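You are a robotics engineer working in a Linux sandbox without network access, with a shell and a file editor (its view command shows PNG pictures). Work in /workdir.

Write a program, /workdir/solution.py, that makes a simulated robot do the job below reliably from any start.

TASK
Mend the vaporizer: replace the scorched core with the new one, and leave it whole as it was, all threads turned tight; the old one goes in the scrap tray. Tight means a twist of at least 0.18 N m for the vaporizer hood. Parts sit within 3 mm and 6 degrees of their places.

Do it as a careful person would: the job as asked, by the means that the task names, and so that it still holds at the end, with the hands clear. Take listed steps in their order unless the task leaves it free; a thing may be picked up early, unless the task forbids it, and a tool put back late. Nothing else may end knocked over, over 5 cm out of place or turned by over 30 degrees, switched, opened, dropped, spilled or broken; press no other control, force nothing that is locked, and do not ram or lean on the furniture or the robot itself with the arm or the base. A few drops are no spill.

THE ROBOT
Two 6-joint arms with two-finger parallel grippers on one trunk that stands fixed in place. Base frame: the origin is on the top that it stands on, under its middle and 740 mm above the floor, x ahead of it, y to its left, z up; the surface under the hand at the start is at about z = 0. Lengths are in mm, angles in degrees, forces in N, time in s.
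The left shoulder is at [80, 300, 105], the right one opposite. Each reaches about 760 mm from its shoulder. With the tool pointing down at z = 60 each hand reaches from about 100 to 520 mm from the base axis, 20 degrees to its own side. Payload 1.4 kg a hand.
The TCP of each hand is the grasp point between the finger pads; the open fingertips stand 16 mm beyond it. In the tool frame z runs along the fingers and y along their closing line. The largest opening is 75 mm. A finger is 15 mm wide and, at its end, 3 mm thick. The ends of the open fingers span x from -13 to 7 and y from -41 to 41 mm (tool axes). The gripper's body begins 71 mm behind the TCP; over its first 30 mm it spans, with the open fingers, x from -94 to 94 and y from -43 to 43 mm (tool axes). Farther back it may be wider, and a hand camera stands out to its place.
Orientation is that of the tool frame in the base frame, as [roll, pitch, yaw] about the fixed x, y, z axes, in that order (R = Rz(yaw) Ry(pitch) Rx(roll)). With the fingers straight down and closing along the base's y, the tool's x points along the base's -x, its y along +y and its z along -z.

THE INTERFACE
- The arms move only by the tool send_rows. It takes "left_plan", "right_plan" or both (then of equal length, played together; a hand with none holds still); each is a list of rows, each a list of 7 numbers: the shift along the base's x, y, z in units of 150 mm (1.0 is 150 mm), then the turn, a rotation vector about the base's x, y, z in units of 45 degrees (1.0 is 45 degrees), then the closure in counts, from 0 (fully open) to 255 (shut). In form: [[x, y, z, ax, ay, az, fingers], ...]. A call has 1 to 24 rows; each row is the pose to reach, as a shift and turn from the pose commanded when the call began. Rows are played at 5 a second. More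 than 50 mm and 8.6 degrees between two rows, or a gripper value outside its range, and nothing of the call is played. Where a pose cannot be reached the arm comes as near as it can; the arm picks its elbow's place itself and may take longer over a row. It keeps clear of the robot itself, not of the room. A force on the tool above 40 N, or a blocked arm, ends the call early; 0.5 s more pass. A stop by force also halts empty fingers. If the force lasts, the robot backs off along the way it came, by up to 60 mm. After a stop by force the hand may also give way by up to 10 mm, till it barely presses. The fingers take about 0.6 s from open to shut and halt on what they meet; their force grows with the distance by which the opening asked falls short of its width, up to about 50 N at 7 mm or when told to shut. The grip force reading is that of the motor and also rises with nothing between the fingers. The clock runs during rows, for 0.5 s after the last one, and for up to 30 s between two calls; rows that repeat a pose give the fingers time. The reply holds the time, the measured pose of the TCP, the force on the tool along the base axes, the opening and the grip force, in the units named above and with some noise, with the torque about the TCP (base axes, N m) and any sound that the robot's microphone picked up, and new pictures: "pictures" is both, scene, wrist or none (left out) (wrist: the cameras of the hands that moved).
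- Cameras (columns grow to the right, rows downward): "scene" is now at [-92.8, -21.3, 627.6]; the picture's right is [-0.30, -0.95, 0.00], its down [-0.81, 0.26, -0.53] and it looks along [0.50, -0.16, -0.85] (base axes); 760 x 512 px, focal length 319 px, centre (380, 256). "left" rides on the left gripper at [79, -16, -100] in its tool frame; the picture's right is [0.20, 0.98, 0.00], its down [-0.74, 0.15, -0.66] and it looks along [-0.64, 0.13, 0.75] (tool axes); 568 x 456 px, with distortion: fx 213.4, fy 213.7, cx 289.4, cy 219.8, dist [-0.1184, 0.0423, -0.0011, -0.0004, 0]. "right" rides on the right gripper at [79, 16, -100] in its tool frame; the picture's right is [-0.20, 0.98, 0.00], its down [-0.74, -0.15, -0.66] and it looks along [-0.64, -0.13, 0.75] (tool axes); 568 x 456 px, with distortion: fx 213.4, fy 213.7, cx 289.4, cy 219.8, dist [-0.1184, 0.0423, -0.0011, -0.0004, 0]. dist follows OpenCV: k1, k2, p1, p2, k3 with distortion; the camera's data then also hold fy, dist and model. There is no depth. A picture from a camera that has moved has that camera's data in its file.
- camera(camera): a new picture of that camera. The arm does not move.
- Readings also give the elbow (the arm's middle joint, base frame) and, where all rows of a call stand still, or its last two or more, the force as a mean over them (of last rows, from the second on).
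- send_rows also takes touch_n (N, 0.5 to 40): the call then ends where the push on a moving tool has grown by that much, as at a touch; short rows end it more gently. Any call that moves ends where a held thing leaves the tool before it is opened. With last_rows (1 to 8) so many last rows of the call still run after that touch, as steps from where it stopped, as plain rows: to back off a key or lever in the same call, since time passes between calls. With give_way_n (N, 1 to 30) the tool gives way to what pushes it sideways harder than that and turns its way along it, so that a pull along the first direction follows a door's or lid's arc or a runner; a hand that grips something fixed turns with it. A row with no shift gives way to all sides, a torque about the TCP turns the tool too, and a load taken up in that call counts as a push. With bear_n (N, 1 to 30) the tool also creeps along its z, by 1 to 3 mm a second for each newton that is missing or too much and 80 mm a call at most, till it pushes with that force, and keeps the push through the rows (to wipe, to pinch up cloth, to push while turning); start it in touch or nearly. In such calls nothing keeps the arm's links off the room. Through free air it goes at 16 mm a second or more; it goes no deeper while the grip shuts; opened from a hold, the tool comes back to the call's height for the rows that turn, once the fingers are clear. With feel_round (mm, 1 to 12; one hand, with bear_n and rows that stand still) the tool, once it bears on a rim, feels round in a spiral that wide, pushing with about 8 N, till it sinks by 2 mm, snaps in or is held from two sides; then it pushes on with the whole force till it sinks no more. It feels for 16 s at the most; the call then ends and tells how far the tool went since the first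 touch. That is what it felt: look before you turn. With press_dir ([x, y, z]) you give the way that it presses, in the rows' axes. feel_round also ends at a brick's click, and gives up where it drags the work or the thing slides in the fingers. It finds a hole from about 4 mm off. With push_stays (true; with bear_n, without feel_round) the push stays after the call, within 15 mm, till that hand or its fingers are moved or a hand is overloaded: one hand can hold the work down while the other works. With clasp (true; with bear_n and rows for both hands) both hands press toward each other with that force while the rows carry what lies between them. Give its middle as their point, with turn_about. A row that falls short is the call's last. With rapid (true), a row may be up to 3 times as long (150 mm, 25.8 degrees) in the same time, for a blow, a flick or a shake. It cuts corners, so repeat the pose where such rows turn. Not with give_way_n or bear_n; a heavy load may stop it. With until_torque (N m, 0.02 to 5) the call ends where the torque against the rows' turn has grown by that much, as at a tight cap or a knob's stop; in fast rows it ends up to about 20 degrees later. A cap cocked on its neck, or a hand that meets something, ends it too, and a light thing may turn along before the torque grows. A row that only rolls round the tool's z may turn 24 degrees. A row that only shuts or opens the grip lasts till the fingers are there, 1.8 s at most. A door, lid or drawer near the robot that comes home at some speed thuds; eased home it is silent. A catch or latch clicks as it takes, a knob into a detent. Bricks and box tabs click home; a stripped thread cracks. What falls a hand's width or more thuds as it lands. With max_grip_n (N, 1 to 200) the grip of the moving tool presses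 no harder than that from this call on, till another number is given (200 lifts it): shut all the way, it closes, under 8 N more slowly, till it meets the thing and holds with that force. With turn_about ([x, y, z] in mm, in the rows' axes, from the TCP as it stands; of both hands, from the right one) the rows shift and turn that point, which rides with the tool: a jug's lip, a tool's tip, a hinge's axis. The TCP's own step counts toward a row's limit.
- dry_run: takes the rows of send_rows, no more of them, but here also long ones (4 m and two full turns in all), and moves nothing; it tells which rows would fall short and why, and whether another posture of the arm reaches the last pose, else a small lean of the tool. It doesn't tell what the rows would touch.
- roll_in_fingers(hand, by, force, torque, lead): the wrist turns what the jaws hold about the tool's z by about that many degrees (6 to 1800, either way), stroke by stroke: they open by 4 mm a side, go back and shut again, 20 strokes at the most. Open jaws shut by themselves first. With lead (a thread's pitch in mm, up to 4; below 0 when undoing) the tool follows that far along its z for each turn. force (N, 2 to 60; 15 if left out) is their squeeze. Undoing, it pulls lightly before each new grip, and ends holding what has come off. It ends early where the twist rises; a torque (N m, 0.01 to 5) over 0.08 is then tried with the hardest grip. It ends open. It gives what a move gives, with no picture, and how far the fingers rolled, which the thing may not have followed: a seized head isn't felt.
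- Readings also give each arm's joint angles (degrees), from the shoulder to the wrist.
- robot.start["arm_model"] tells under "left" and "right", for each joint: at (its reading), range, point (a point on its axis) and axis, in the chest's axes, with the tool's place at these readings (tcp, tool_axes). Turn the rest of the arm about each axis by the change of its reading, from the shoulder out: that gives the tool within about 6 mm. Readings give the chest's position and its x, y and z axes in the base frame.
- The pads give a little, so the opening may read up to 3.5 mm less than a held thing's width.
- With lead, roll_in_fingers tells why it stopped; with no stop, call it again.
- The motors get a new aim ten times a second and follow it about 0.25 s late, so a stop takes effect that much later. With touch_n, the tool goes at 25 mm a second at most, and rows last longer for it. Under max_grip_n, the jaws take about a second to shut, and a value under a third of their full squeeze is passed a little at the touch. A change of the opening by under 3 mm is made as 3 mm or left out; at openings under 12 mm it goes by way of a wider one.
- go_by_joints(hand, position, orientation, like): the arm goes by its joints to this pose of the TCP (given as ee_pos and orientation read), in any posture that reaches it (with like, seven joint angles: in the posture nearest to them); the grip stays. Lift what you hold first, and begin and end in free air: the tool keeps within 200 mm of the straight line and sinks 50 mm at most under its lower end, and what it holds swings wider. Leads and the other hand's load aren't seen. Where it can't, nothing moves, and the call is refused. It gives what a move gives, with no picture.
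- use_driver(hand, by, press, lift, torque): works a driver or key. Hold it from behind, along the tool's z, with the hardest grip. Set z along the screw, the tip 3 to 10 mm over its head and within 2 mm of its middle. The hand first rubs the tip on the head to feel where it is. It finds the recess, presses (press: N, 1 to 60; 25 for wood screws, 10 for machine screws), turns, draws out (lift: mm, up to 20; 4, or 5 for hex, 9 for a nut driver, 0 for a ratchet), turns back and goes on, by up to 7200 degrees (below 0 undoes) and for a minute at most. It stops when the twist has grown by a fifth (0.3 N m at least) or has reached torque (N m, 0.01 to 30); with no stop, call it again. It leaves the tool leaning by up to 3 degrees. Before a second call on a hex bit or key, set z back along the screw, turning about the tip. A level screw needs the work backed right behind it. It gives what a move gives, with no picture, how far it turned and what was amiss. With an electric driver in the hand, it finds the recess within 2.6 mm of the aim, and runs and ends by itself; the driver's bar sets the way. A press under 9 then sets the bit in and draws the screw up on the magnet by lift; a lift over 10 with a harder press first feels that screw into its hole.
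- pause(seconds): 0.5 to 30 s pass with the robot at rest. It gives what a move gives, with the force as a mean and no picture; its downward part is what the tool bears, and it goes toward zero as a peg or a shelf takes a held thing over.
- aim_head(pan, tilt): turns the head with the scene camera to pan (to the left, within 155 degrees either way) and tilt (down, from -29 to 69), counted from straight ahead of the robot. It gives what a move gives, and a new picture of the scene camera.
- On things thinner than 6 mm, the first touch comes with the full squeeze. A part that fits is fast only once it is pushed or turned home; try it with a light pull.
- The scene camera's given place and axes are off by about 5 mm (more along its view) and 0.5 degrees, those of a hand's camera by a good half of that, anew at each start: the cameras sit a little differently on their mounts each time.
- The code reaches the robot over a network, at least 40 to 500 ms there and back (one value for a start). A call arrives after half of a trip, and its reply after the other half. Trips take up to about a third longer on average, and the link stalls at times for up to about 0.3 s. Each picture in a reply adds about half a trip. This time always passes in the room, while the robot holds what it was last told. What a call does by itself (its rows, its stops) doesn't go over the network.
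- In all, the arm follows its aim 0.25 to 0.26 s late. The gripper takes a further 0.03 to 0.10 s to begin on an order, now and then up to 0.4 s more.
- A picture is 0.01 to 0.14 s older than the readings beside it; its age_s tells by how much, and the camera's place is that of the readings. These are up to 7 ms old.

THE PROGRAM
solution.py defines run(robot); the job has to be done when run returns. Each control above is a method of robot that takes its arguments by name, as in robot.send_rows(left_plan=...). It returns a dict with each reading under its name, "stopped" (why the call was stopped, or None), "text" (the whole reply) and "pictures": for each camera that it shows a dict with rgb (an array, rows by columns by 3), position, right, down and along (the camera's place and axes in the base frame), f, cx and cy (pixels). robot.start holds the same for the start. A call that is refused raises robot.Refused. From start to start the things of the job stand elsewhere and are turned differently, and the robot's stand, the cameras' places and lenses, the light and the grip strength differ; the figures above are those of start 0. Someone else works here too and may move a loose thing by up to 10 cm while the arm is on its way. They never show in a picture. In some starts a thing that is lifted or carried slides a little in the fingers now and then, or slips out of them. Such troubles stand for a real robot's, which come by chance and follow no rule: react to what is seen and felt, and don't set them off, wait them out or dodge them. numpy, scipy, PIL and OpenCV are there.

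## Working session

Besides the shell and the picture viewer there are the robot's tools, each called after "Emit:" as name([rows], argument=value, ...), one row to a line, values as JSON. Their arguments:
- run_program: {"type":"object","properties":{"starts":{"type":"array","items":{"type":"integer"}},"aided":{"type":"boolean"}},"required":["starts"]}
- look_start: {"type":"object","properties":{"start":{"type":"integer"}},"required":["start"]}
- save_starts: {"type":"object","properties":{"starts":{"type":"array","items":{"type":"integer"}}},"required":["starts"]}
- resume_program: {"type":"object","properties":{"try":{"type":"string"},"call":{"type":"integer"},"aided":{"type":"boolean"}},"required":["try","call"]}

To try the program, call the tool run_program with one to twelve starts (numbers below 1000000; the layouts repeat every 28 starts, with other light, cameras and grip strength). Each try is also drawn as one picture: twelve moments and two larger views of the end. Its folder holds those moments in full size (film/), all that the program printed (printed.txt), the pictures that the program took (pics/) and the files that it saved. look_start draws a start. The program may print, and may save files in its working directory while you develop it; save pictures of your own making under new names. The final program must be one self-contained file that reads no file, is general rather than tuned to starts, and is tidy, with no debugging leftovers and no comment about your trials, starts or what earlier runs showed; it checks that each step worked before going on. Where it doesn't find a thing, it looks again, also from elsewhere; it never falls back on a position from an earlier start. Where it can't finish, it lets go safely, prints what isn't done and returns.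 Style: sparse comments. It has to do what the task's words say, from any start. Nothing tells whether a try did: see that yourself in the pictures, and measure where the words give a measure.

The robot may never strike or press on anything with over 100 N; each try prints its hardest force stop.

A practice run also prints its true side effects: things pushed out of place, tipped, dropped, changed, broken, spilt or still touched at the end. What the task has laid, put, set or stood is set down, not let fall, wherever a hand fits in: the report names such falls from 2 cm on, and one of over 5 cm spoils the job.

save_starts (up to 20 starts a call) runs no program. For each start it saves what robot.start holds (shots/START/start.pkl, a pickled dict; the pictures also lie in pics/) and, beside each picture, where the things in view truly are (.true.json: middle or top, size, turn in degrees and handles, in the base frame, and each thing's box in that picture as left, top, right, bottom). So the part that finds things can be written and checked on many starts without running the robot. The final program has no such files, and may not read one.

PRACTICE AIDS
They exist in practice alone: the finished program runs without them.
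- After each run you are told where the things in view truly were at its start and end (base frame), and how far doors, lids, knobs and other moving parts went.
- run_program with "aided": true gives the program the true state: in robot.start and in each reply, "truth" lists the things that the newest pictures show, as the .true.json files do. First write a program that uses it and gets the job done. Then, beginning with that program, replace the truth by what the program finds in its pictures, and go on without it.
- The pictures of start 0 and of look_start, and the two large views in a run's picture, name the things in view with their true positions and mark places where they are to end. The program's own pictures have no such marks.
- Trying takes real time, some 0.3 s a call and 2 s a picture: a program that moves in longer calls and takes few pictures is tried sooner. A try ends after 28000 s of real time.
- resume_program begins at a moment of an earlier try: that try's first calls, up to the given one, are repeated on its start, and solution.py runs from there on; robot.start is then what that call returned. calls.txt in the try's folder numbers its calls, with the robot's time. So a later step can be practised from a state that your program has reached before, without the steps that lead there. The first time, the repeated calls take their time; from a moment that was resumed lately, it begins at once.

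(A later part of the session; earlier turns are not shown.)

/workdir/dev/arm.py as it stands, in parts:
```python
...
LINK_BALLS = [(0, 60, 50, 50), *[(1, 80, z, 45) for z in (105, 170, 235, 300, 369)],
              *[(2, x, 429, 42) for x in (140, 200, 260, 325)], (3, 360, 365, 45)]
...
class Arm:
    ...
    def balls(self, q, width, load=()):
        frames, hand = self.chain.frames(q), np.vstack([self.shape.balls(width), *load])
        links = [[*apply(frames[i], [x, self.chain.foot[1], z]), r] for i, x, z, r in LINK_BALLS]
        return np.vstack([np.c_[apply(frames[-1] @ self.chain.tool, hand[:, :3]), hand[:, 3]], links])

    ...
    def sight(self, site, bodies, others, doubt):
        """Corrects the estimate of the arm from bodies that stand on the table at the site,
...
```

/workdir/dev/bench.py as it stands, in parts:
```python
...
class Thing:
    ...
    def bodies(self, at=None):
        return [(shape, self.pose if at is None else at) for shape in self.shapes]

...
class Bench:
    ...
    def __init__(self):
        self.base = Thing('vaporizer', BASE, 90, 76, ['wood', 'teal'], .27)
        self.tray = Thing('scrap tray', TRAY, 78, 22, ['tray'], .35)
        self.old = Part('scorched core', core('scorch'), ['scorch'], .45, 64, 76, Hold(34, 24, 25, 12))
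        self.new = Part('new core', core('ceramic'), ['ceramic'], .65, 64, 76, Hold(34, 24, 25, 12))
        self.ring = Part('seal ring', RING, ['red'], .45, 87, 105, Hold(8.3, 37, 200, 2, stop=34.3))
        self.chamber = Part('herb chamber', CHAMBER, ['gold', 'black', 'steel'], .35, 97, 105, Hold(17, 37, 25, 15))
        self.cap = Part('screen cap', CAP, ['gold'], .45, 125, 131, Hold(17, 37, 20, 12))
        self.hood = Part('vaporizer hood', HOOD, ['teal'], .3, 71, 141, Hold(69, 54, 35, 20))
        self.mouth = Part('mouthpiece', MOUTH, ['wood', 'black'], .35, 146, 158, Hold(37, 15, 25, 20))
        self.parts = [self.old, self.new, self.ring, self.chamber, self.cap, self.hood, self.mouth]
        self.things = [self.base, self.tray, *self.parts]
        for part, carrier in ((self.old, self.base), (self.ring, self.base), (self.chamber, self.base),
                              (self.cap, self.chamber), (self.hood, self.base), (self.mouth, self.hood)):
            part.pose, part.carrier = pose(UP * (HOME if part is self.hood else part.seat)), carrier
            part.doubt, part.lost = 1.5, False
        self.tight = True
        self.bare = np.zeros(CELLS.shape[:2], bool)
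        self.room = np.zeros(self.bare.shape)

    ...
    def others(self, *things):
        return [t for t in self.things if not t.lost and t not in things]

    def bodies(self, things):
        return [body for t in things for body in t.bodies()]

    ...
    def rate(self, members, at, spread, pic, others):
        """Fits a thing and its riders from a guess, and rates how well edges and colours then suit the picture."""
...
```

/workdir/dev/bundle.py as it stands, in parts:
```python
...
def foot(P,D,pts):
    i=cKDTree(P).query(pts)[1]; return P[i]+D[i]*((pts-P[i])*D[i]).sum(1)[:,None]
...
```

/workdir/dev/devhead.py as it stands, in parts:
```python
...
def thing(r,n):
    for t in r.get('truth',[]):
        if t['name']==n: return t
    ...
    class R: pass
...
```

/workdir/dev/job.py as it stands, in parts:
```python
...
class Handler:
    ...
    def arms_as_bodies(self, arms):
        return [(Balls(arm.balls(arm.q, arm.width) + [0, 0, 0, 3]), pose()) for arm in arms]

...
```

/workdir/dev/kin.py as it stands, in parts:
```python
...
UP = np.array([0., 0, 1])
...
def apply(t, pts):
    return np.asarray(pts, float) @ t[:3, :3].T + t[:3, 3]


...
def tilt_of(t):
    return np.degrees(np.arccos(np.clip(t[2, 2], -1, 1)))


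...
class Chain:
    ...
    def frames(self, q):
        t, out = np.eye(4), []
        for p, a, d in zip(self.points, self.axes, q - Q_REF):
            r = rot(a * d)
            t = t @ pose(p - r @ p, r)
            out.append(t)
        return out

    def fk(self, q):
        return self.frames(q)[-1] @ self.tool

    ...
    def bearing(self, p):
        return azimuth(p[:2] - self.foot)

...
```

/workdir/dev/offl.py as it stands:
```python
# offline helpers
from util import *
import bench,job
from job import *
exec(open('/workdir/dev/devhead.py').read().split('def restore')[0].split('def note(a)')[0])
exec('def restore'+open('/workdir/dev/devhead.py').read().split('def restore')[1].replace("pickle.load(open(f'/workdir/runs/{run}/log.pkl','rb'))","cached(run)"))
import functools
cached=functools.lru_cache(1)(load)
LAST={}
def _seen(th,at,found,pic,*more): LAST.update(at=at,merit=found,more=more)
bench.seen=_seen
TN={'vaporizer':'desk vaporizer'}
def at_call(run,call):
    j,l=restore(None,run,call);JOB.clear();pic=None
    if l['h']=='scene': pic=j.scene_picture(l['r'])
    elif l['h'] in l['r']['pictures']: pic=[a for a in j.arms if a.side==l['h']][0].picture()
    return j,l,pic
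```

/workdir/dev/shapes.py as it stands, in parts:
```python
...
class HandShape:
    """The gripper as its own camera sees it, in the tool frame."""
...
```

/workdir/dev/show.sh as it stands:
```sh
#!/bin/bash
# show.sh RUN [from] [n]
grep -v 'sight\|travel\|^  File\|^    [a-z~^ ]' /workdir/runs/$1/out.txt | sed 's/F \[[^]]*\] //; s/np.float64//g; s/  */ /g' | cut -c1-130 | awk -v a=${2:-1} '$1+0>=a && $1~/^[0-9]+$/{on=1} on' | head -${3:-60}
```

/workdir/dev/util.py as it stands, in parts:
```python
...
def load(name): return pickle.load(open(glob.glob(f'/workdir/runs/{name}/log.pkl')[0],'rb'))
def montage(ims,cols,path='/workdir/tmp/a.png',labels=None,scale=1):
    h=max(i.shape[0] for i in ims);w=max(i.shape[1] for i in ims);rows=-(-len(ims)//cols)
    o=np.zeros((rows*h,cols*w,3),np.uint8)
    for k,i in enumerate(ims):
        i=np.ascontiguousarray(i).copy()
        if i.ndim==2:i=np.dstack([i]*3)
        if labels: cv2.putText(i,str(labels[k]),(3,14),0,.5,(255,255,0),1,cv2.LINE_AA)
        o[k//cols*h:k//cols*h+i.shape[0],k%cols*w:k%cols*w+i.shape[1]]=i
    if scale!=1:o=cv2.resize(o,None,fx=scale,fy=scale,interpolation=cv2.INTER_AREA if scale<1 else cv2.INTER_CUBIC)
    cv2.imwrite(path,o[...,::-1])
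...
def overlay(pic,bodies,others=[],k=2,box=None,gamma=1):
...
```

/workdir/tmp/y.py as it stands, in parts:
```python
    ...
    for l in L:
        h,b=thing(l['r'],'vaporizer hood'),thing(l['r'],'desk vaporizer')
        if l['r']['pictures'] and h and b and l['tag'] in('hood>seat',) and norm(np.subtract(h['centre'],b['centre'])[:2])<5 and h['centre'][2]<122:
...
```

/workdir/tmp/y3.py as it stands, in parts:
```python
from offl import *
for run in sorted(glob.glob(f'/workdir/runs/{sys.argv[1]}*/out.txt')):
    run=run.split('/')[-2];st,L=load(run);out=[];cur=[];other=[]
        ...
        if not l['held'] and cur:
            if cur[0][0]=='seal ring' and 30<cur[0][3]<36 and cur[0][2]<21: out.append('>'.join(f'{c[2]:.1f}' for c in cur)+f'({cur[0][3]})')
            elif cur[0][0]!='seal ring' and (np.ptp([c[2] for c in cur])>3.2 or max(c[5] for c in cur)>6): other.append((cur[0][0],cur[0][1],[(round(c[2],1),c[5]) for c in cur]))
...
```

```bash
cd /workdir/dev; cat > ../tmp/d1.py <<'E'
from offl import *
import re,collections
D=[x for f in glob.glob('/workdir/runs/028*/dry.pkl') for x in pickle.load(open(f,'rb'))]
C=collections.Counter(re.sub(r'-?[\d.]+','#',t)[:230] for _,_,t in D)
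for k,v in C.most_common(9): print(v,k)
ch={s:Chain(s) for s in('left','right')}
im=np.full((700,1500,3),255,np.uint8)
for s,q,t in D:
    c=ch[s];T=c.fk(q);fr=c.frames(q);col=(0,0,255) if 'body' in t else (0,160,0) if 'short' not in t else (200,200,0)
    sg=np.sign(c.foot[1]);w=apply(T,[-44,0,-100])
    wide=-sg*c.bearing(T[:3,3])>60 and norm(T[:2,3]-c.foot)>150
    if not wide:
        cv2.circle(im,(int(norm(w[:2]-c.foot)*1.6),int(690-w[2]*1.7)),3,col,-1)
        cv2.circle(im,(int(500+(q[1]+90)*3),int(690-q[2]*3.8)),3,col,-1)
    else: cv2.circle(im,(int(1100+w[0]),int(350-sg*w[1])),3,col,-1)
cv2.imwrite('/workdir/tmp/a.png',im)
E
../py ../tmp/d1.py
```

```text
1553 every row is in reach
148 left hand would fall short: row # (row #: the arm would meet the robot's body; short by # mm and # degrees; no clear posture reaches the last pose from here; it does with the tool turned by [#, #, #] degrees about the base axes)
112 right hand would fall short: row # (row #: the arm would meet the robot's body; short by # mm and # degrees; no clear posture reaches the last pose from here; it does with the tool turned by [#, #, #] degrees about the base axes)
72 left hand would fall short: row # (row #: the arm would meet the robot's body; short by # mm and # degrees; no clear posture reaches the last pose from here)
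72 right hand would fall short: row # (row #: the arm would meet the robot's body; short by # mm and # degrees; no clear posture reaches the last pose from here)
22 left hand would fall short: row # (row #: the arm would meet the robot's body; short by # mm and # degrees; another posture of the arm reaches the last pose)
15 right hand would fall short: row # (row #: the arm would meet the robot's body; short by # mm and # degrees; another posture of the arm reaches the last pose)
3 left hand would fall short: row # (row #: joint # at its end (# is at the shoulder); short by # mm and # degrees; another posture of the arm reaches the last pose)
1 right hand would fall short: row # (row #: the arm can't take that pose from this posture; short by # mm and # degrees; another posture of the arm reaches the last pose)
```

View /workdir/tmp/a.png

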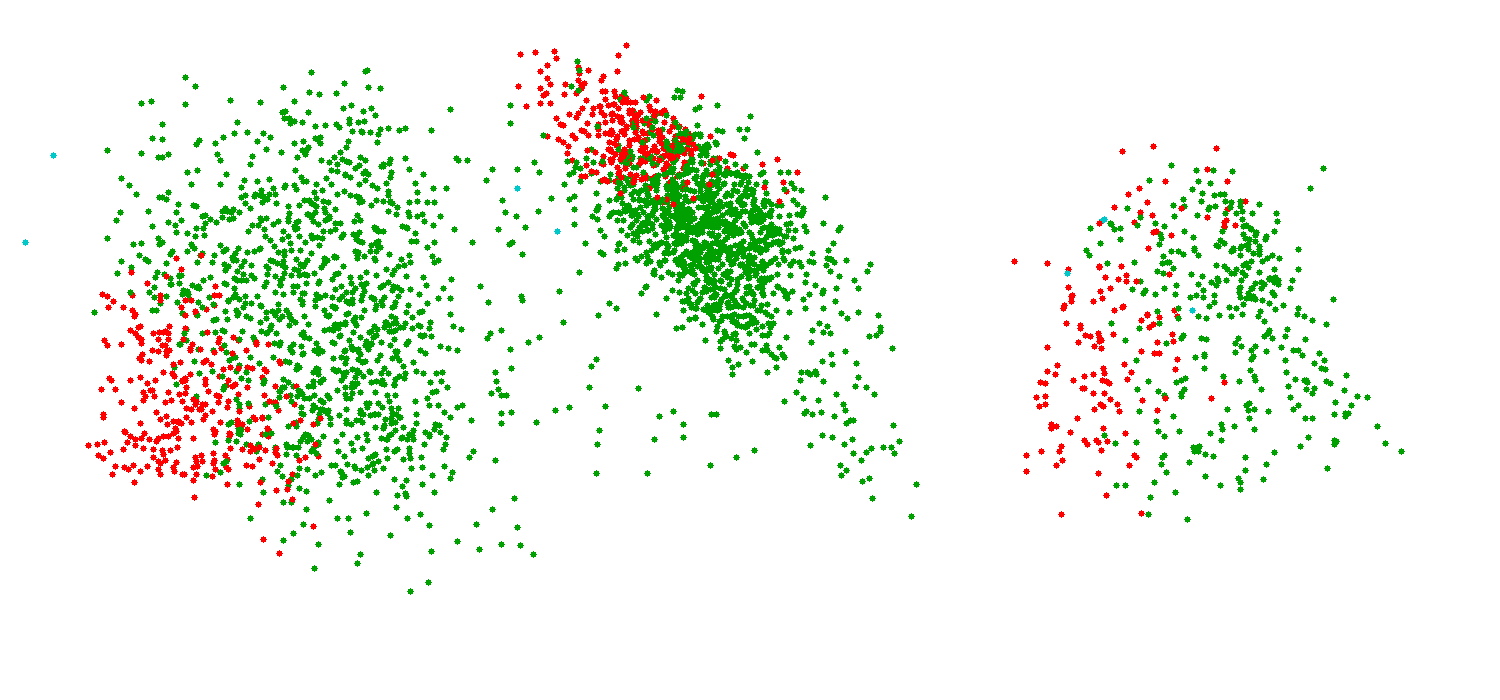

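```bash
cd /workdir/dev; cat > ../tmp/d2.py <<'E'
from offl import *
from scipy.optimize import minimize
D=[x for f in glob.glob('/workdir/runs/028*/dry.pkl') for x in pickle.load(open(f,'rb')) if 'body' in x[2] or 'short' not in x[2]]
ch=Chain('right')
M=lambda s,q:q
T=[];F=[];y=[];W=[]
S=np.diag([1,-1,1,1.])
for s,q,t in D:
    c=Chain(s);t0=c.fk(q);fr=np.array(c.frames(q))
    if s=='left': t0=S@t0@S;fr=S@fr@S
    T.append(t0);F.append(fr);y.append('body' in t);W.append(ch.bearing(t0[:3,3])>50 and norm(t0[:2,3]-ch.foot)>140)
T,F,y,W=map(np.array,(T,F,y,W))
def pt(T,p): return T[:,:3,:3]@np.array(p,float)+T[:,:3,3]
def seg(p,a,b):
    d=b-a;u=(((p-a)*d).sum(-1)/(d*d).sum(-1)).clip(0,1);return norm(p-a-u[...,None]*d,axis=-1)
def own(x):
    cam=pt(T,x[:3]);return norm(cam-pt(F[:,0],[x[3],-300,x[4]]),axis=1)-x[5]
def own2(x):
    cam=pt(T,x[:3]);return np.minimum(own(x),seg(cam,pt(F[:,1],[80,-300,105]),pt(F[:,1],[80,-300,369]))-x[6])
def fit(f,x0,m):
    loss=lambda x:np.minimum(np.logaddexp(0,np.where(y,1,-1)*f(x)/3)[m],8).sum()
    r=minimize(loss,x0,method='Powell');r=minimize(loss,r.x,method='BFGS');d=f(r.x)
    print(f.__name__,r.x.round(1),'n',m.sum(),'missed',np.sort(d[m&y&(d>0)]).round(),'false',np.sort(d[m&~y&(d<0)]).round());return r.x
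x=fit(own,[80,16,-100,60,90,110],~W);x2=fit(own2,[*x,70],~W)
def own3(x):
    return np.minimum(own2(x2),norm(pt(T,x[:3])-pt(F[:,0],[x[3],-300,x[4]]),axis=1)-x[5])
x3=fit(own3,[0,0,-20,60,50,100],~W)
far=norm(T[:,:3,3]-[397,295,200],axis=1)>300
def post(x):
    return np.min([own3(x3),norm(pt(T,x2[:3])[:,:2]-[x[0],0],axis=1)-x[1],norm(pt(T,[-44,0,-150])[:,:2]-[x[0],0],axis=1)-x[2],seg(np.array([x[0],0]),pt(F[:,2],[80,-300,400])[:,:2],pt(F[:,2],[340,-300,429])[:,:2])-x[3]],0)
fit(post,[20,100,100,100],W&far)
pickle.dump((T,F,y,W),open('/workdir/tmp/dry.pkl','wb'))
E
../py ../tmp/d2.py
```

```text
own [ 36.1  16.5 -91.6  84.6 106.7  90. ] n 1319 missed [ 1.  1.  1.  1.  2.  2.  2.  2.  2.  2.  3.  3.  3.  5.  5.  6.  7.  7.  8.  9. 11. 11. 11. 13. 15. 16. 17. 17. 18. 18. 19. 21. 27. 27. 32. 35. 55. 66.] false [-30. -25. -21. -18. -18. -16. -14. -13. -12. -11. -10.  -9.  -9.  -9.  -9.  -8.  -7.  -7.  -7.  -7.  -6.  -5.  -5.  -5.  -5.  -4.  -4.  -4.  -3.  -3.  -3.  -1.  -1.  -0.  -0.]
own2 [  30.7   13.4 -101.1  126.2  138.5   52.6   89.4] n 1319 missed [ 0.  0.  1.  1.  2.  3.  3.  3.  3.  3.  4.  4.  4.  4.  4.  5.  5.  6.  6.  7.  8. 10. 12. 14. 16. 16. 17. 17. 17. 19. 20. 21. 31. 31. 55. 57.] false [-26. -21. -21. -16. -15. -13. -11.  -9.  -9.  -9.  -9.  -8.  -8.  -8.  -7.  -6.  -6.  -6.  -6.  -5.  -4.  -3.  -2.  -2.  -2.  -2.  -2.  -1.  -1.  -1.  -0.  -0.  -0.  -0.  -0.]
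own3 [-56.7  -7.2 -31.5  98.2 106.3 106.3] n 1319 missed [ 0.  1.  2.  3.  3.  3.  4.  4.  4.  4.  5.  6.  7. 10. 12. 16. 16. 17. 20. 31. 31.] false [-26. -21. -21. -16. -15. -13. -11.  -9.  -9.  -9.  -9.  -8.  -8.  -8.  -7.  -6.  -6.  -6.  -6.  -5.  -4.  -3.  -2.  -2.  -2.  -2.  -2.  -1.  -1.  -1.  -0.  -0.  -0.  -0.  -0.]
post [-71.3  82.  127.5 102.9] n 648 missed [ 0.  1.  1.  2.  2.  3.  3.  4.  4.  5.  5.  6.  8.  9. 10. 12. 12. 12. 13. 13. 13. 14. 15. 16. 19. 22. 22. 22. 24. 25. 28. 37. 37. 41. 42. 55. 57. 72.] false [-37. -27. -27. -22. -15. -14. -13. -12. -12. -11. -11.  -9.  -4.  -3.  -3.  -2.  -1.  -0.]
```

```bash
cd /workdir/dev; sed -i "s/if 'body' in x\[2\] or 'short' not in x\[2\]/if 'no clear' in x[2] or 'short' not in x[2]/" ../tmp/d2.py; sed -i '/^x=fit(own/,$d' ../tmp/d2.py; cat >> ../tmp/d2.py <<'E'
rng=np.random.default_rng(0)
def gen(x):
    H=x[5:].reshape(-1,4);out=[]
    sh,top,el=pt(F[:,0],[x[0],-300,x[1]]),pt(F[:,0],[x[0],-300,0]),pt(F[:,1],[80+x[4],-300,369])
    for h in H:
        p=pt(T,h[:3]);out+=[seg(p,sh,top)-h[3]-x[2],seg(p,pt(F[:,1],[80,-300,105]),el)-h[3]-x[3]]
    return np.min(out,0)
x=fit(gen,[80,105,55,45,0, 80,16,-100,30, -20,50,-80,35, -20,-50,-80,35, 0,0,0,25],~W)
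B=HandShape('right').balls(50)
def mine(x):
    P=np.einsum('nij,kj->nki',T[:,:3,:3],B[:,:3])+T[:,None,:3,3]
    a=seg(P,pt(F[:,0],[x[0],-300,x[1]])[:,None],pt(F[:,0],[x[0],-300,0])[:,None])-B[:,3]-x[2]
    b=seg(P,pt(F[:,1],[80,-300,105])[:,None],pt(F[:,1],[80,-300,369])[:,None])-B[:,3]-x[3]
    return np.minimum(a,b).min(1)
fit(mine,[80,105,55,45],~W)
E
../py ../tmp/d2.py
```

```text
gen [  52.4   77.7   59.3   31.9  -40.8   80.3   18.9 -108.3   35.1   -9.8   34.9  -35.    40.3  -15.7  -41.8  -32.7   44.  -253.4    0.     0.    25. ] n 1306 missed [ 0.  1.  1.  1.  2.  2.  2.  2.  2.  3.  4.  5.  6.  7.  7. 13. 15. 37.] false [-7. -5. -3. -2. -2. -2. -2. -1. -1. -1.]
mine [ 82.2 102.5  43.3  21.5] n 1306 missed [ 0.  0.  0.  1.  1.  1.  2.  2.  2.  2.  2.  2.  4.  4.  4.  4.  5.  5.  7.  8. 12. 15. 15. 26. 36.] false [-16. -12.  -9.  -8.  -8.  -8.  -8.  -7.  -5.  -5.  -4.  -3.  -3.  -3.  -2.  -2.  -2.  -1.  -1.  -0.  -0.  -0.]
```

```bash
cd /workdir/dev; cat > ../tmp/v1.py <<'E'
from offl import *
ims=[]
for a in sys.argv[1:]:
    run,call,name=a.split(':');j,l,pic=at_call(run,int(call));b=j.bench;th=getattr(b,name)
    if l['h']!='scene': pic.hand+=j.arms_as_bodies([j.idle])
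    group=b.group(th);others=pic.hand+b.bodies(b.others(*group));R=[];rate=b.rate
    def r2(*a):
        s=rate(*a);R.append((s,b.detail));return s
    b.rate=r2;b.sight(th,pic);R.sort(key=lambda r:-r[0].merit);t=thing(l['r'],TN.get(th.name,th.name));print(a,'truth',t and (t['centre'],t['tilt']));last=[];bod=[]
    for s,d in R:
        c=apply(s.pose,UP*th.height/2)
        if any(norm(c-x)<12 and n==len(s.members) for x,n in last) or len(last)>3: continue
        last.append((c,len(s.members)));print('  ',round(s.merit,2),len(s.members),c.round(),tilt_of(s.pose).round(),np.array(d));bod+=th.bodies(s.pose)
    ims.append(overlay(pic,bod,k=1.3))
montage(ims,2)
E
../py ../tmp/v1.py 027_start113:118:chamber 027_start113:120:chamber; grep -n 'herb' ../runs/027_start113/out.txt | head -8 | cut -c1-140
```

```text
027_start113:118:chamber truth ([260.0, -313.0, 17.0], 0)
   1.3 1 [ 628. -419.   19.] 90.0 [1.   0.98 0.68 0.47]
   1.13 2 [ 628. -419.   19.] 90.0 [1.   0.98 0.67 0.36]
   1.05 1 [ 661. -427.   19.] 91.0 [1.   0.98 0.61 0.39]
   0.94 2 [ 661. -427.   19.] 91.0 [1.   0.98 0.61 0.3 ]
027_start113:120:chamber truth ([260.0, -313.0, 17.0], 0)
   1.31 1 [  50. -368.   20.] 97.0 [1.   0.98 0.72 0.42]
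   0.71 1 [ 415. -604.   20.] 94.0 [0.83 0.81 0.56 0.63]
   0.55 1 [ 480. -324.   20.] 95.0 [0.52 0.77 0.93 1.  ]
   0.38 1 [ 470. -337.   16.] 180.0 [0.53 0.53 0.92 0.92]
101:   fit herb chamber 2.57 any 2 [ 300.4 -141.7  113.7] tilt 0.8 moved [-1.  -0.9 -0.3] ERR [16.4 -0.7 -0.3] ttilt 0
102:   plan herb chamber 2.9 (17, 15, np.float64(33.0), np.float64(-4.0), np.float64(0.0), array([ 276., -314.,    0.]))
108:   fit herb chamber 0.94 [ 300.3 -141.8  132. ] tilt 0.8 moved [ 0.  -0.1  1. ] ERR [15.3  0.2  1. ] ttilt 0
112:   fit herb chamber 0.89 [ 277.1 -313.8   47.3] tilt 0.3 moved [ 0.2 -0.  -0.2] ERR [15.1 -0.8 -0.7] ttilt 1
119:   fit herb chamber 1.02 any 2 [ 273.7 -314.3   16.2] tilt 0.0 moved [-0.9 -0.7  0.1] ERR [13.7 -1.3 -0.8] ttilt 0
237:   fit herb chamber 1.3 any 1 [ 627.6 -419.    19.1] tilt 89.8 moved [ 353.9 -104.7    2.9] ERR [ 367.6 -106.     2.1] ttilt 0
241:   fit herb chamber 0.52 any 1 [ 645.5 -400.9   20.5] tilt 89.1 moved [18.  18.   1.5]
242:   fit herb chamber 0.52 any 1 [ 645.5 -400.9   20.5] tilt 89.1 moved [18.  18.   1.5]
```

View /workdir/tmp/a.png

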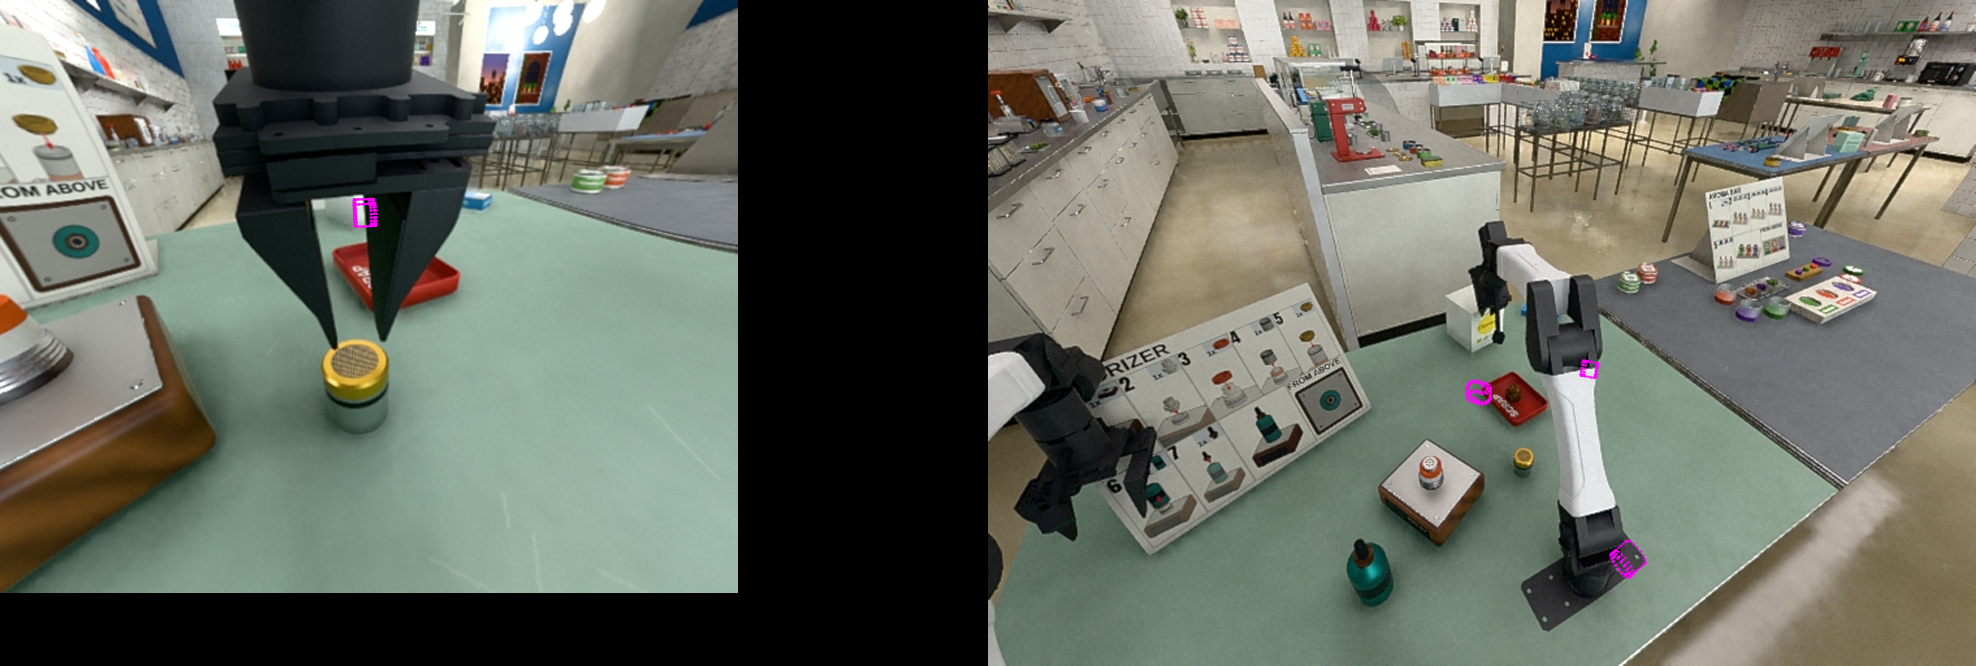

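```bash
cd /workdir/dev; cat > ../tmp/y4.py <<'E'
from offl import *
for run in sorted(glob.glob(f'/workdir/runs/{sys.argv[1]}*/out.txt')):
    run=run.split('/')[-2];st,L=load(run);last={t['name']:(0,t) for t in st.get('truth',[]) if 'centre' in t};touched=set();ride={'vaporizer hood':'mouthpiece','herb chamber':'screen cap'}
    for i,l in enumerate(L):
        if l['tag'].startswith(('drop','data')): break
        if l.get('held'): touched|={l['held'],ride.get(l['held'])}
        if l['h']!='scene' and l['held'] and l['held']!='seal ring' and l['r']['stopped'] and 'torque' not in l['r']['stopped']: print(run,i+1,l['held'],l['r']['stopped'][:70],l['r'][l['h']+'_width'])
        if l['h']!='scene' and l['held']=='seal ring' and l['r']['stopped'] and l['r'][l['h']+'_width']>37.5: print(run,i+1,l['held'],l['r']['stopped'][:70],l['r'][l['h']+'_width'])
        if not l['r']['pictures']: continue
        for t in l['r'].get('truth',[]):
            n=t['name']
            if 'centre' not in t: continue
            if n in last and n not in touched and norm(np.subtract(t['centre'],last[n][1]['centre']))>5: print(run,last[n][0],i+1,n,last[n][1]['centre'],t['centre'],l['tag'])
            last[n]=(i+1,t)
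            if n not in(l.get('held'),ride.get(l.get('held'))): touched.discard(n)
E
../py ../tmp/y4.py '02[467]'; ./show.sh 024_start12 1 400 | grep -m1 -B7 -A3 MISHAP
```

```text
024_start10 68 73 scorched core [216.0, 198.0, 85.0] [215.0, 199.0, 112.0] ring>aside
024_start10 73 74 scorched core [215.0, 199.0, 112.0] [255.0, 160.0, 78.0] ring>aside
024_start10 78 83 scorched core [256.0, 160.0, 78.0] [255.0, 160.0, 104.0] ring>aside
024_start10 83 84 scorched core [255.0, 160.0, 104.0] [253.0, 163.0, 79.0] ring>aside
024_start12 46 vaporizer hood stopped in row 13 (right hand): the held thing left the tool; the comm 24.3
024_start16 41 46 desk vaporizer [202.0, 192.0, 38.0] [194.0, 199.0, 82.0] hood>aside
024_start16 46 47 desk vaporizer [194.0, 199.0, 82.0] [196.0, 198.0, 38.0] hood>aside
024_start2 42 47 desk vaporizer [403.0, 181.0, 38.0] [400.0, 183.0, 70.0] hood>aside
024_start2 47 48 desk vaporizer [400.0, 183.0, 70.0] [400.0, 183.0, 38.0] hood>aside
024_start2 48 49 mouthpiece [96.0, 479.0, 15.0] [38.0, 464.0, 11.0] hood>aside
024_start27 67 72 scorched core [316.0, 324.0, 85.0] [316.0, 324.0, 111.0] ring>aside
024_start27 72 74 scorched core [316.0, 324.0, 111.0] [296.0, 279.0, 79.0] ring>aside
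024_start27 80 86 seal ring [292.0, 281.0, 86.0] [272.0, 281.0, 76.0] ring>aside
024_start27 80 86 scorched core [292.0, 281.0, 78.0] [279.0, 278.0, 76.0] ring>aside
024_start27 89 90 scorched core [279.0, 278.0, 76.0] [165.0, 112.0, 18.0] ring>aside
026_start102 91 92 seal ring [357.0, 265.0, 120.0] [355.0, 259.0, 103.0] ring>seat
026_start109 144 153 scorched core [266.0, -138.0, 85.0] [267.0, -137.0, 108.0] ring>aside
026_start109 153 157 scorched core [267.0, -137.0, 108.0] [266.0, -137.0, 85.0] ring>aside
026_start110 5 9 desk vaporizer [231.0, -139.0, 38.0] [222.0, -148.0, 98.0] hood>aside
026_start110 14 vaporizer hood stopped in row 16 (right hand): the force on the tool passed its limit 53.9
026_start110 11 16 desk vaporizer [221.0, -147.0, 98.0] [223.0, -150.0, 38.0] hood>aside
026_start110 100 107 scorched core [222.0, -150.0, 85.0] [221.0, -150.0, 105.0] ring>aside
026_start110 107 111 scorched core [221.0, -150.0, 105.0] [222.0, -149.0, 85.0] ring>aside
026_start110 111 119 scorched core [222.0, -149.0, 85.0] [221.0, -149.0, 107.0] ring>aside
026_start110 119 123 scorched core [221.0, -149.0, 107.0] [222.0, -149.0, 85.0] ring>aside
027_start113 118 119 tissue box [670.0, -430.0, 63.0] [679.0, -423.0, 63.0] chamber>seat
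027_start116 195 216 new core [181.0, -177.0, 85.0] [177.0, -181.0, 85.0] hood>seat
027_start119 72 seal ring stopped in row 4 (right hand): the held thing left the tool; the comma 45.0
41 hood>aside [281. -92.3 148.6] lag [-1.3 -1.1 0.2 0.1] Mz -0.02 w 74.4 0.0
 fit vaporizer hood 0.73 [283.9 -93.1 119. ] tilt 0.3 moved [-0.6 0. 0.2] ERR [ 0.9 -0.1 -0. ] ttilt 0
42 hood>aside [281.2 -91.9 148.8] lag [-1.1 -0.8 0.3 -0. ] Mz 0.04 w 53.1 33.0
43 hood>aside [285.5 -96.2 148.4] lag [-0.6 -0.8 -0.2 -0.3] Mz 0.01 w 53.1 33.0
44 hood>aside [285.8 -97.6 155.8] lag [-1.2 -1.3 -3.8 0.2] Mz -0.02 w 53.1 33.3
45 hood>aside [281.4 -96.9 153.9] lag [-0.6 -0.2 -4.9 0.1] Mz 0.02 w 53.1 33.0
46 hood>aside [281.4 -97.1 224.4] lag [0. 0. 0. 0.] Mz 0.04 w 24.3 0.1 stopped in row 13 (right hand): the held thing left the too
MISHAP stopped in row 13 (right hand): the held thing left the tool; the commanded pose is now the measured one
47 hood>aside [281. -97.6 225.8] lag [-0.4 -0.4 1.4 -0.1] Mz -0.01 w 60.0 0.1
48 hood>aside [281.9 -97.2 255.2] lag [ 0.3 1.1 -0.5 0. ] Mz 0.05 w 60.0 0.2
 SEARCH {'name': 'vaporizer hood', 'centre': [283.0, -93.0, 119.0], 'size': [54.0, 54.0, 96.0], 'yaw': -84.0, 'tilt': 0, 'foot_top
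```

```bash
cd /workdir/dev; cat > evalset.py <<'E'
# builds candidate lists for rating the search: evalset.py out.pkl RUN...
from offl import *
import time
def cases(run):
    st,L=cached(run);F=pickle.load(open(f'/workdir/runs/{run}/fits.pkl','rb'));rng=np.random.default_rng(0);out=[]
    drop=min([i for i,l in enumerate(L) if l['tag']=='drop']+[9999])
    act=[(f['call'],f['name'],False) for f in F if f['more'] and 0<f['call']<drop and f['name'] not in('vaporizer','scrap tray')]
    out+=[c for c in act if rng.random()<(.2 if c[1]=='seal ring' else .6)]
    for i,l in enumerate(L):
        if not l['r']['pictures'] or l['tag']=='pause': continue
        if l['tag'].startswith('data'):
            n=l['tag'][5:]
            if l['h']!='scene' or rng.random()<.5: out+=[(i+1,x,True) for x in [n]+{'herb chamber':['screen cap'],'vaporizer hood':['mouthpiece']}.get(n,[])]
        elif 45<i<drop and (l['h']=='scene' or not l['held']) and rng.random()<(.5 if l['h']=='scene' else .07):
            out+=[(i+1,str(x),True) for x in rng.choice(['new core','scorched core','seal ring','herb chamber','vaporizer hood'],2,replace=False)]
    return out
def setup(run,call,name,lost):
    with contextlib.redirect_stdout(None): j,l,pic=at_call(run,call)
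    b=j.bench;th=[t for t in b.things if t.name==name][0]
    if l['h']!='scene': pic.hand+=j.arms_as_bodies([j.idle])
    if l['tag'].startswith('data'):
        if th in(b.cap,b.mouth): th.carrier=None
    if lost: th.lost=True
    t=thing(l['r'],name);tb=TRUTH['desk vaporizer'];off=(b.base.centre-tb['centre'])*(l['h']!='scene')
    return j,th,pic,t and (np.array(t['centre'])+off,t['tilt']),l
if __name__=='__main__':
  R=[]
  for run in sys.argv[2:]:
    t0=time.time();C=cases(run)
    for call,name,lost in C:
        j,th,pic,t,l=setup(run,call,name,lost);b=j.bench;S=[];rate=b.rate
        def r2(*a):
            s=rate(*a);S.append((s.merit,s.pose,len(s.members),b.detail));return s
        b.rate=r2;b.sight(th,pic);S.sort(key=lambda s:-s[0]);K=[]
        for s in S:
            if s[3][0]>.35 and not any(norm(k[1][:3,2:]-s[1][:3,2:],axis=0)@[20,1]<6 and k[2]==s[2] for k in K): K.append(s)
        R.append((run,call,name,lost,K[:25]))
    print(run,len(C),round(time.time()-t0),flush=True);pickle.dump(R,open(sys.argv[1],'wb'))
E
(nohup ../py evalset.py ../tmp/ev1.pkl 026_start1{00,01,02,03,04,05} 027_start1{13,14,15,16} > ../tmp/o1 2>&1 &) ; (nohup ../py evalset.py ../tmp/ev2.pkl 026_start1{06,07,08,09,10,11} 027_start1{18,20,21,23} > ../tmp/o2 2>&1 &) ; sleep 5; cat > ../tmp/d3.py <<'E'
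from offl import *
from scipy.optimize import minimize
T,F,y,W=pickle.load(open('/workdir/tmp/dry.pkl','rb'))
B=HandShape('right').balls(50)
P=np.einsum('nij,kj->nki',T[:,:3,:3],B[:,:3])+T[:,None,:3,3]
P=np.concatenate([P,np.stack([F[:,i,:3,:3]@[x,-300,z]+F[:,i,:3,3] for i,x,z,r in LINK_BALLS],1)],1);R=np.r_[B[:,3],[b[3] for b in LINK_BALLS]]
m=W&(norm(T[:,:2,3]-[397,295],axis=1)>280)&(T[:,1,3]<90)
f=lambda x:(norm(P[...,:2]-[x[0],x[2]],axis=2)-R-x[1]).min(1)
r=minimize(lambda x:np.minimum(np.logaddexp(0,np.where(y,1,-1)*f(x)/3)[m],8).sum(),[25,45,0],method='Powell');d=f(r.x)
print(r.x,m.sum(),y[m].sum(),np.sort(d[m&y&(d>0)]).round(),np.sort(d[m&~y&(d<0)]).round())
d=f([25,45,0]);print(np.sort(d[m&y&(d>0)]).round(),np.sort(d[m&~y&(d<0)]).round());print(T[m&y&(d>5)][:,:3,3].round())
E
../py ../tmp/d3.py
```

```text
[-52.13  46.63   7.29] 613 139 [  1.   4.   7.   7.   7.   8.   9.   9.  14.  25.  28.  30.  30.  32.  37.  38.  42.  45.  48.  51.  52.  56.  57.  66.  67.  72.  83.  83.  83.  86.  91. 104. 105. 106. 115. 118. 120. 125. 129. 132. 133. 141. 144.
 145. 146. 149. 154. 157. 162. 163. 166. 172. 182. 183.] [-32. -31. -30. -25. -20. -18. -16. -14. -12. -11.  -8.  -5.  -2.  -1.  -0.]
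[  1.   2.   3.  19.  20.  22.  22.  24.  25.  28.  30.  34.  43.  45.  48.  56.  56.  56.  57.  59.  59.  65.  67.  71.  82.  82.  85.  87.  88.  89.  90.  90.  97. 100. 103. 107. 113. 114. 130. 132.] [-79. -78. -77. -74. -71. -71. -68. -68. -67. -67. -64. -61. -60. -59. -59. -59. -57. -56. -53. -53. -53. -53. -52. -52. -52. -50. -50. -48. -45. -44. -41. -41. -40. -40. -39. -39. -36. -36. -34. -33. -33. -32. -32.
 -32. -31. -30. -30. -29. -28. -26. -26. -26. -25. -25. -24. -22. -21. -21. -19. -18. -18. -17. -17. -16. -14. -14. -13. -13. -12. -12. -12. -11. -11.  -8.  -8.  -8.  -7.  -7.  -6.  -5.  -5.  -4.  -4.  -3.  -2.  -2.
  -2.  -1.  -1.  -1.  -1.  -0.]
[[  43. -141.   75.]
 [ 145. -152.   67.]
 [   5.  -85.  148.]
 [  -3.  -83.  111.]
 [ 127. -105.   20.]
 [  57. -124.   21.]
 [ 136. -126.  153.]
 [ 145. -179.   20.]
 [ 161. -157.   75.]
 [  57.  -98.   92.]
 [ 125. -126.   22.]
 [ 132. -130.   82.]
 [  79. -110.   22.]
 [ -11. -108.   25.]
 [  55. -125.   86.]
 [ 120. -161.   27.]
 [ 145. -156.   29.]
 [  81. -148.   75.]
 [  41. -150.  110.]
 [  46. -130.   33.]
 [ 161. -149.   69.]
 [ 112. -161.   42.]
 [ 157. -152.   60.]
 [  36. -124.   93.]
 [ 146. -169.   40.]
 [  45. -103.   53.]
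 [ 124. -142.   29.]
 [  16. -152.   87.]
 [ 170. -104.   21.]
 [ 133. -177.   97.]
 [ 127. -159.  114.]
 [ 111. -160.  136.]
 [ 129. -158.   26.]
 [  55. -107.  108.]
 [ 147. -152.   54.]
 [ 155. -185.   92.]
 [  69. -154.   33.]]
```

```bash
cd /workdir/dev; cat >> ../tmp/d3.py <<'E'
print()
def seg(p,a,b):
    d=b-a;u=(((p-a)*d).sum(-1)/(d*d).sum(-1)).clip(0,1);return norm(p-a-u[...,None]*d,axis=-1)
def pt(T,p): return (T[:,:3,:3]@np.array(p,float)+T[:,:3,3])[:,None]
H=P[:,:len(B)];own=np.minimum(seg(H,pt(F[:,0],[80,-300,105]),pt(F[:,0],[80,-300,0]))-43,seg(H,pt(F[:,1],[80,-300,105]),pt(F[:,1],[80,-300,369]))-22)
m&=(own-B[:,3]).min(1)>10
r=minimize(lambda x:np.minimum(np.logaddexp(0,np.where(y,1,-1)*f(x)/3)[m],8).sum(),[-50,45,0],method='Powell');d=f(r.x)
print(r.x,m.sum(),y[m].sum(),np.sort(d[m&y&(d>0)]).round(),np.sort(d[m&~y&(d<0)]).round());print(T[m&y&(d>15)][:,:3,3].round().tolist())
E
../py ../tmp/d3.py | tail -2; cat ../tmp/o1 ../tmp/o2
```

```text
[-51.21  45.84   7.24] 568 108 [  1.   4.   7.   8.   8.   8.   8.   9.  13.  25.  27.  30.  30.  32.  37.  45.  48.  51.  53.  67.  67.  83. 105.] [-32. -31. -29. -25. -20. -18. -16. -14. -12. -11.  -8.  -5.  -2.  -1.  -0.]
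[[-3.0, -83.0, 111.0], [75.0, -40.0, 75.0], [145.0, -179.0, 20.0], [57.0, -98.0, 92.0], [69.0, -24.0, 27.0], [97.0, 7.0, 47.0], [73.0, -63.0, 17.0], [84.0, -42.0, 38.0], [40.0, -62.0, 105.0], [36.0, -124.0, 93.0], [45.0, -103.0, 53.0], [170.0, -104.0, 21.0], [84.0, 31.0, 63.0], [73.0, -1.0, 65.0]]
```

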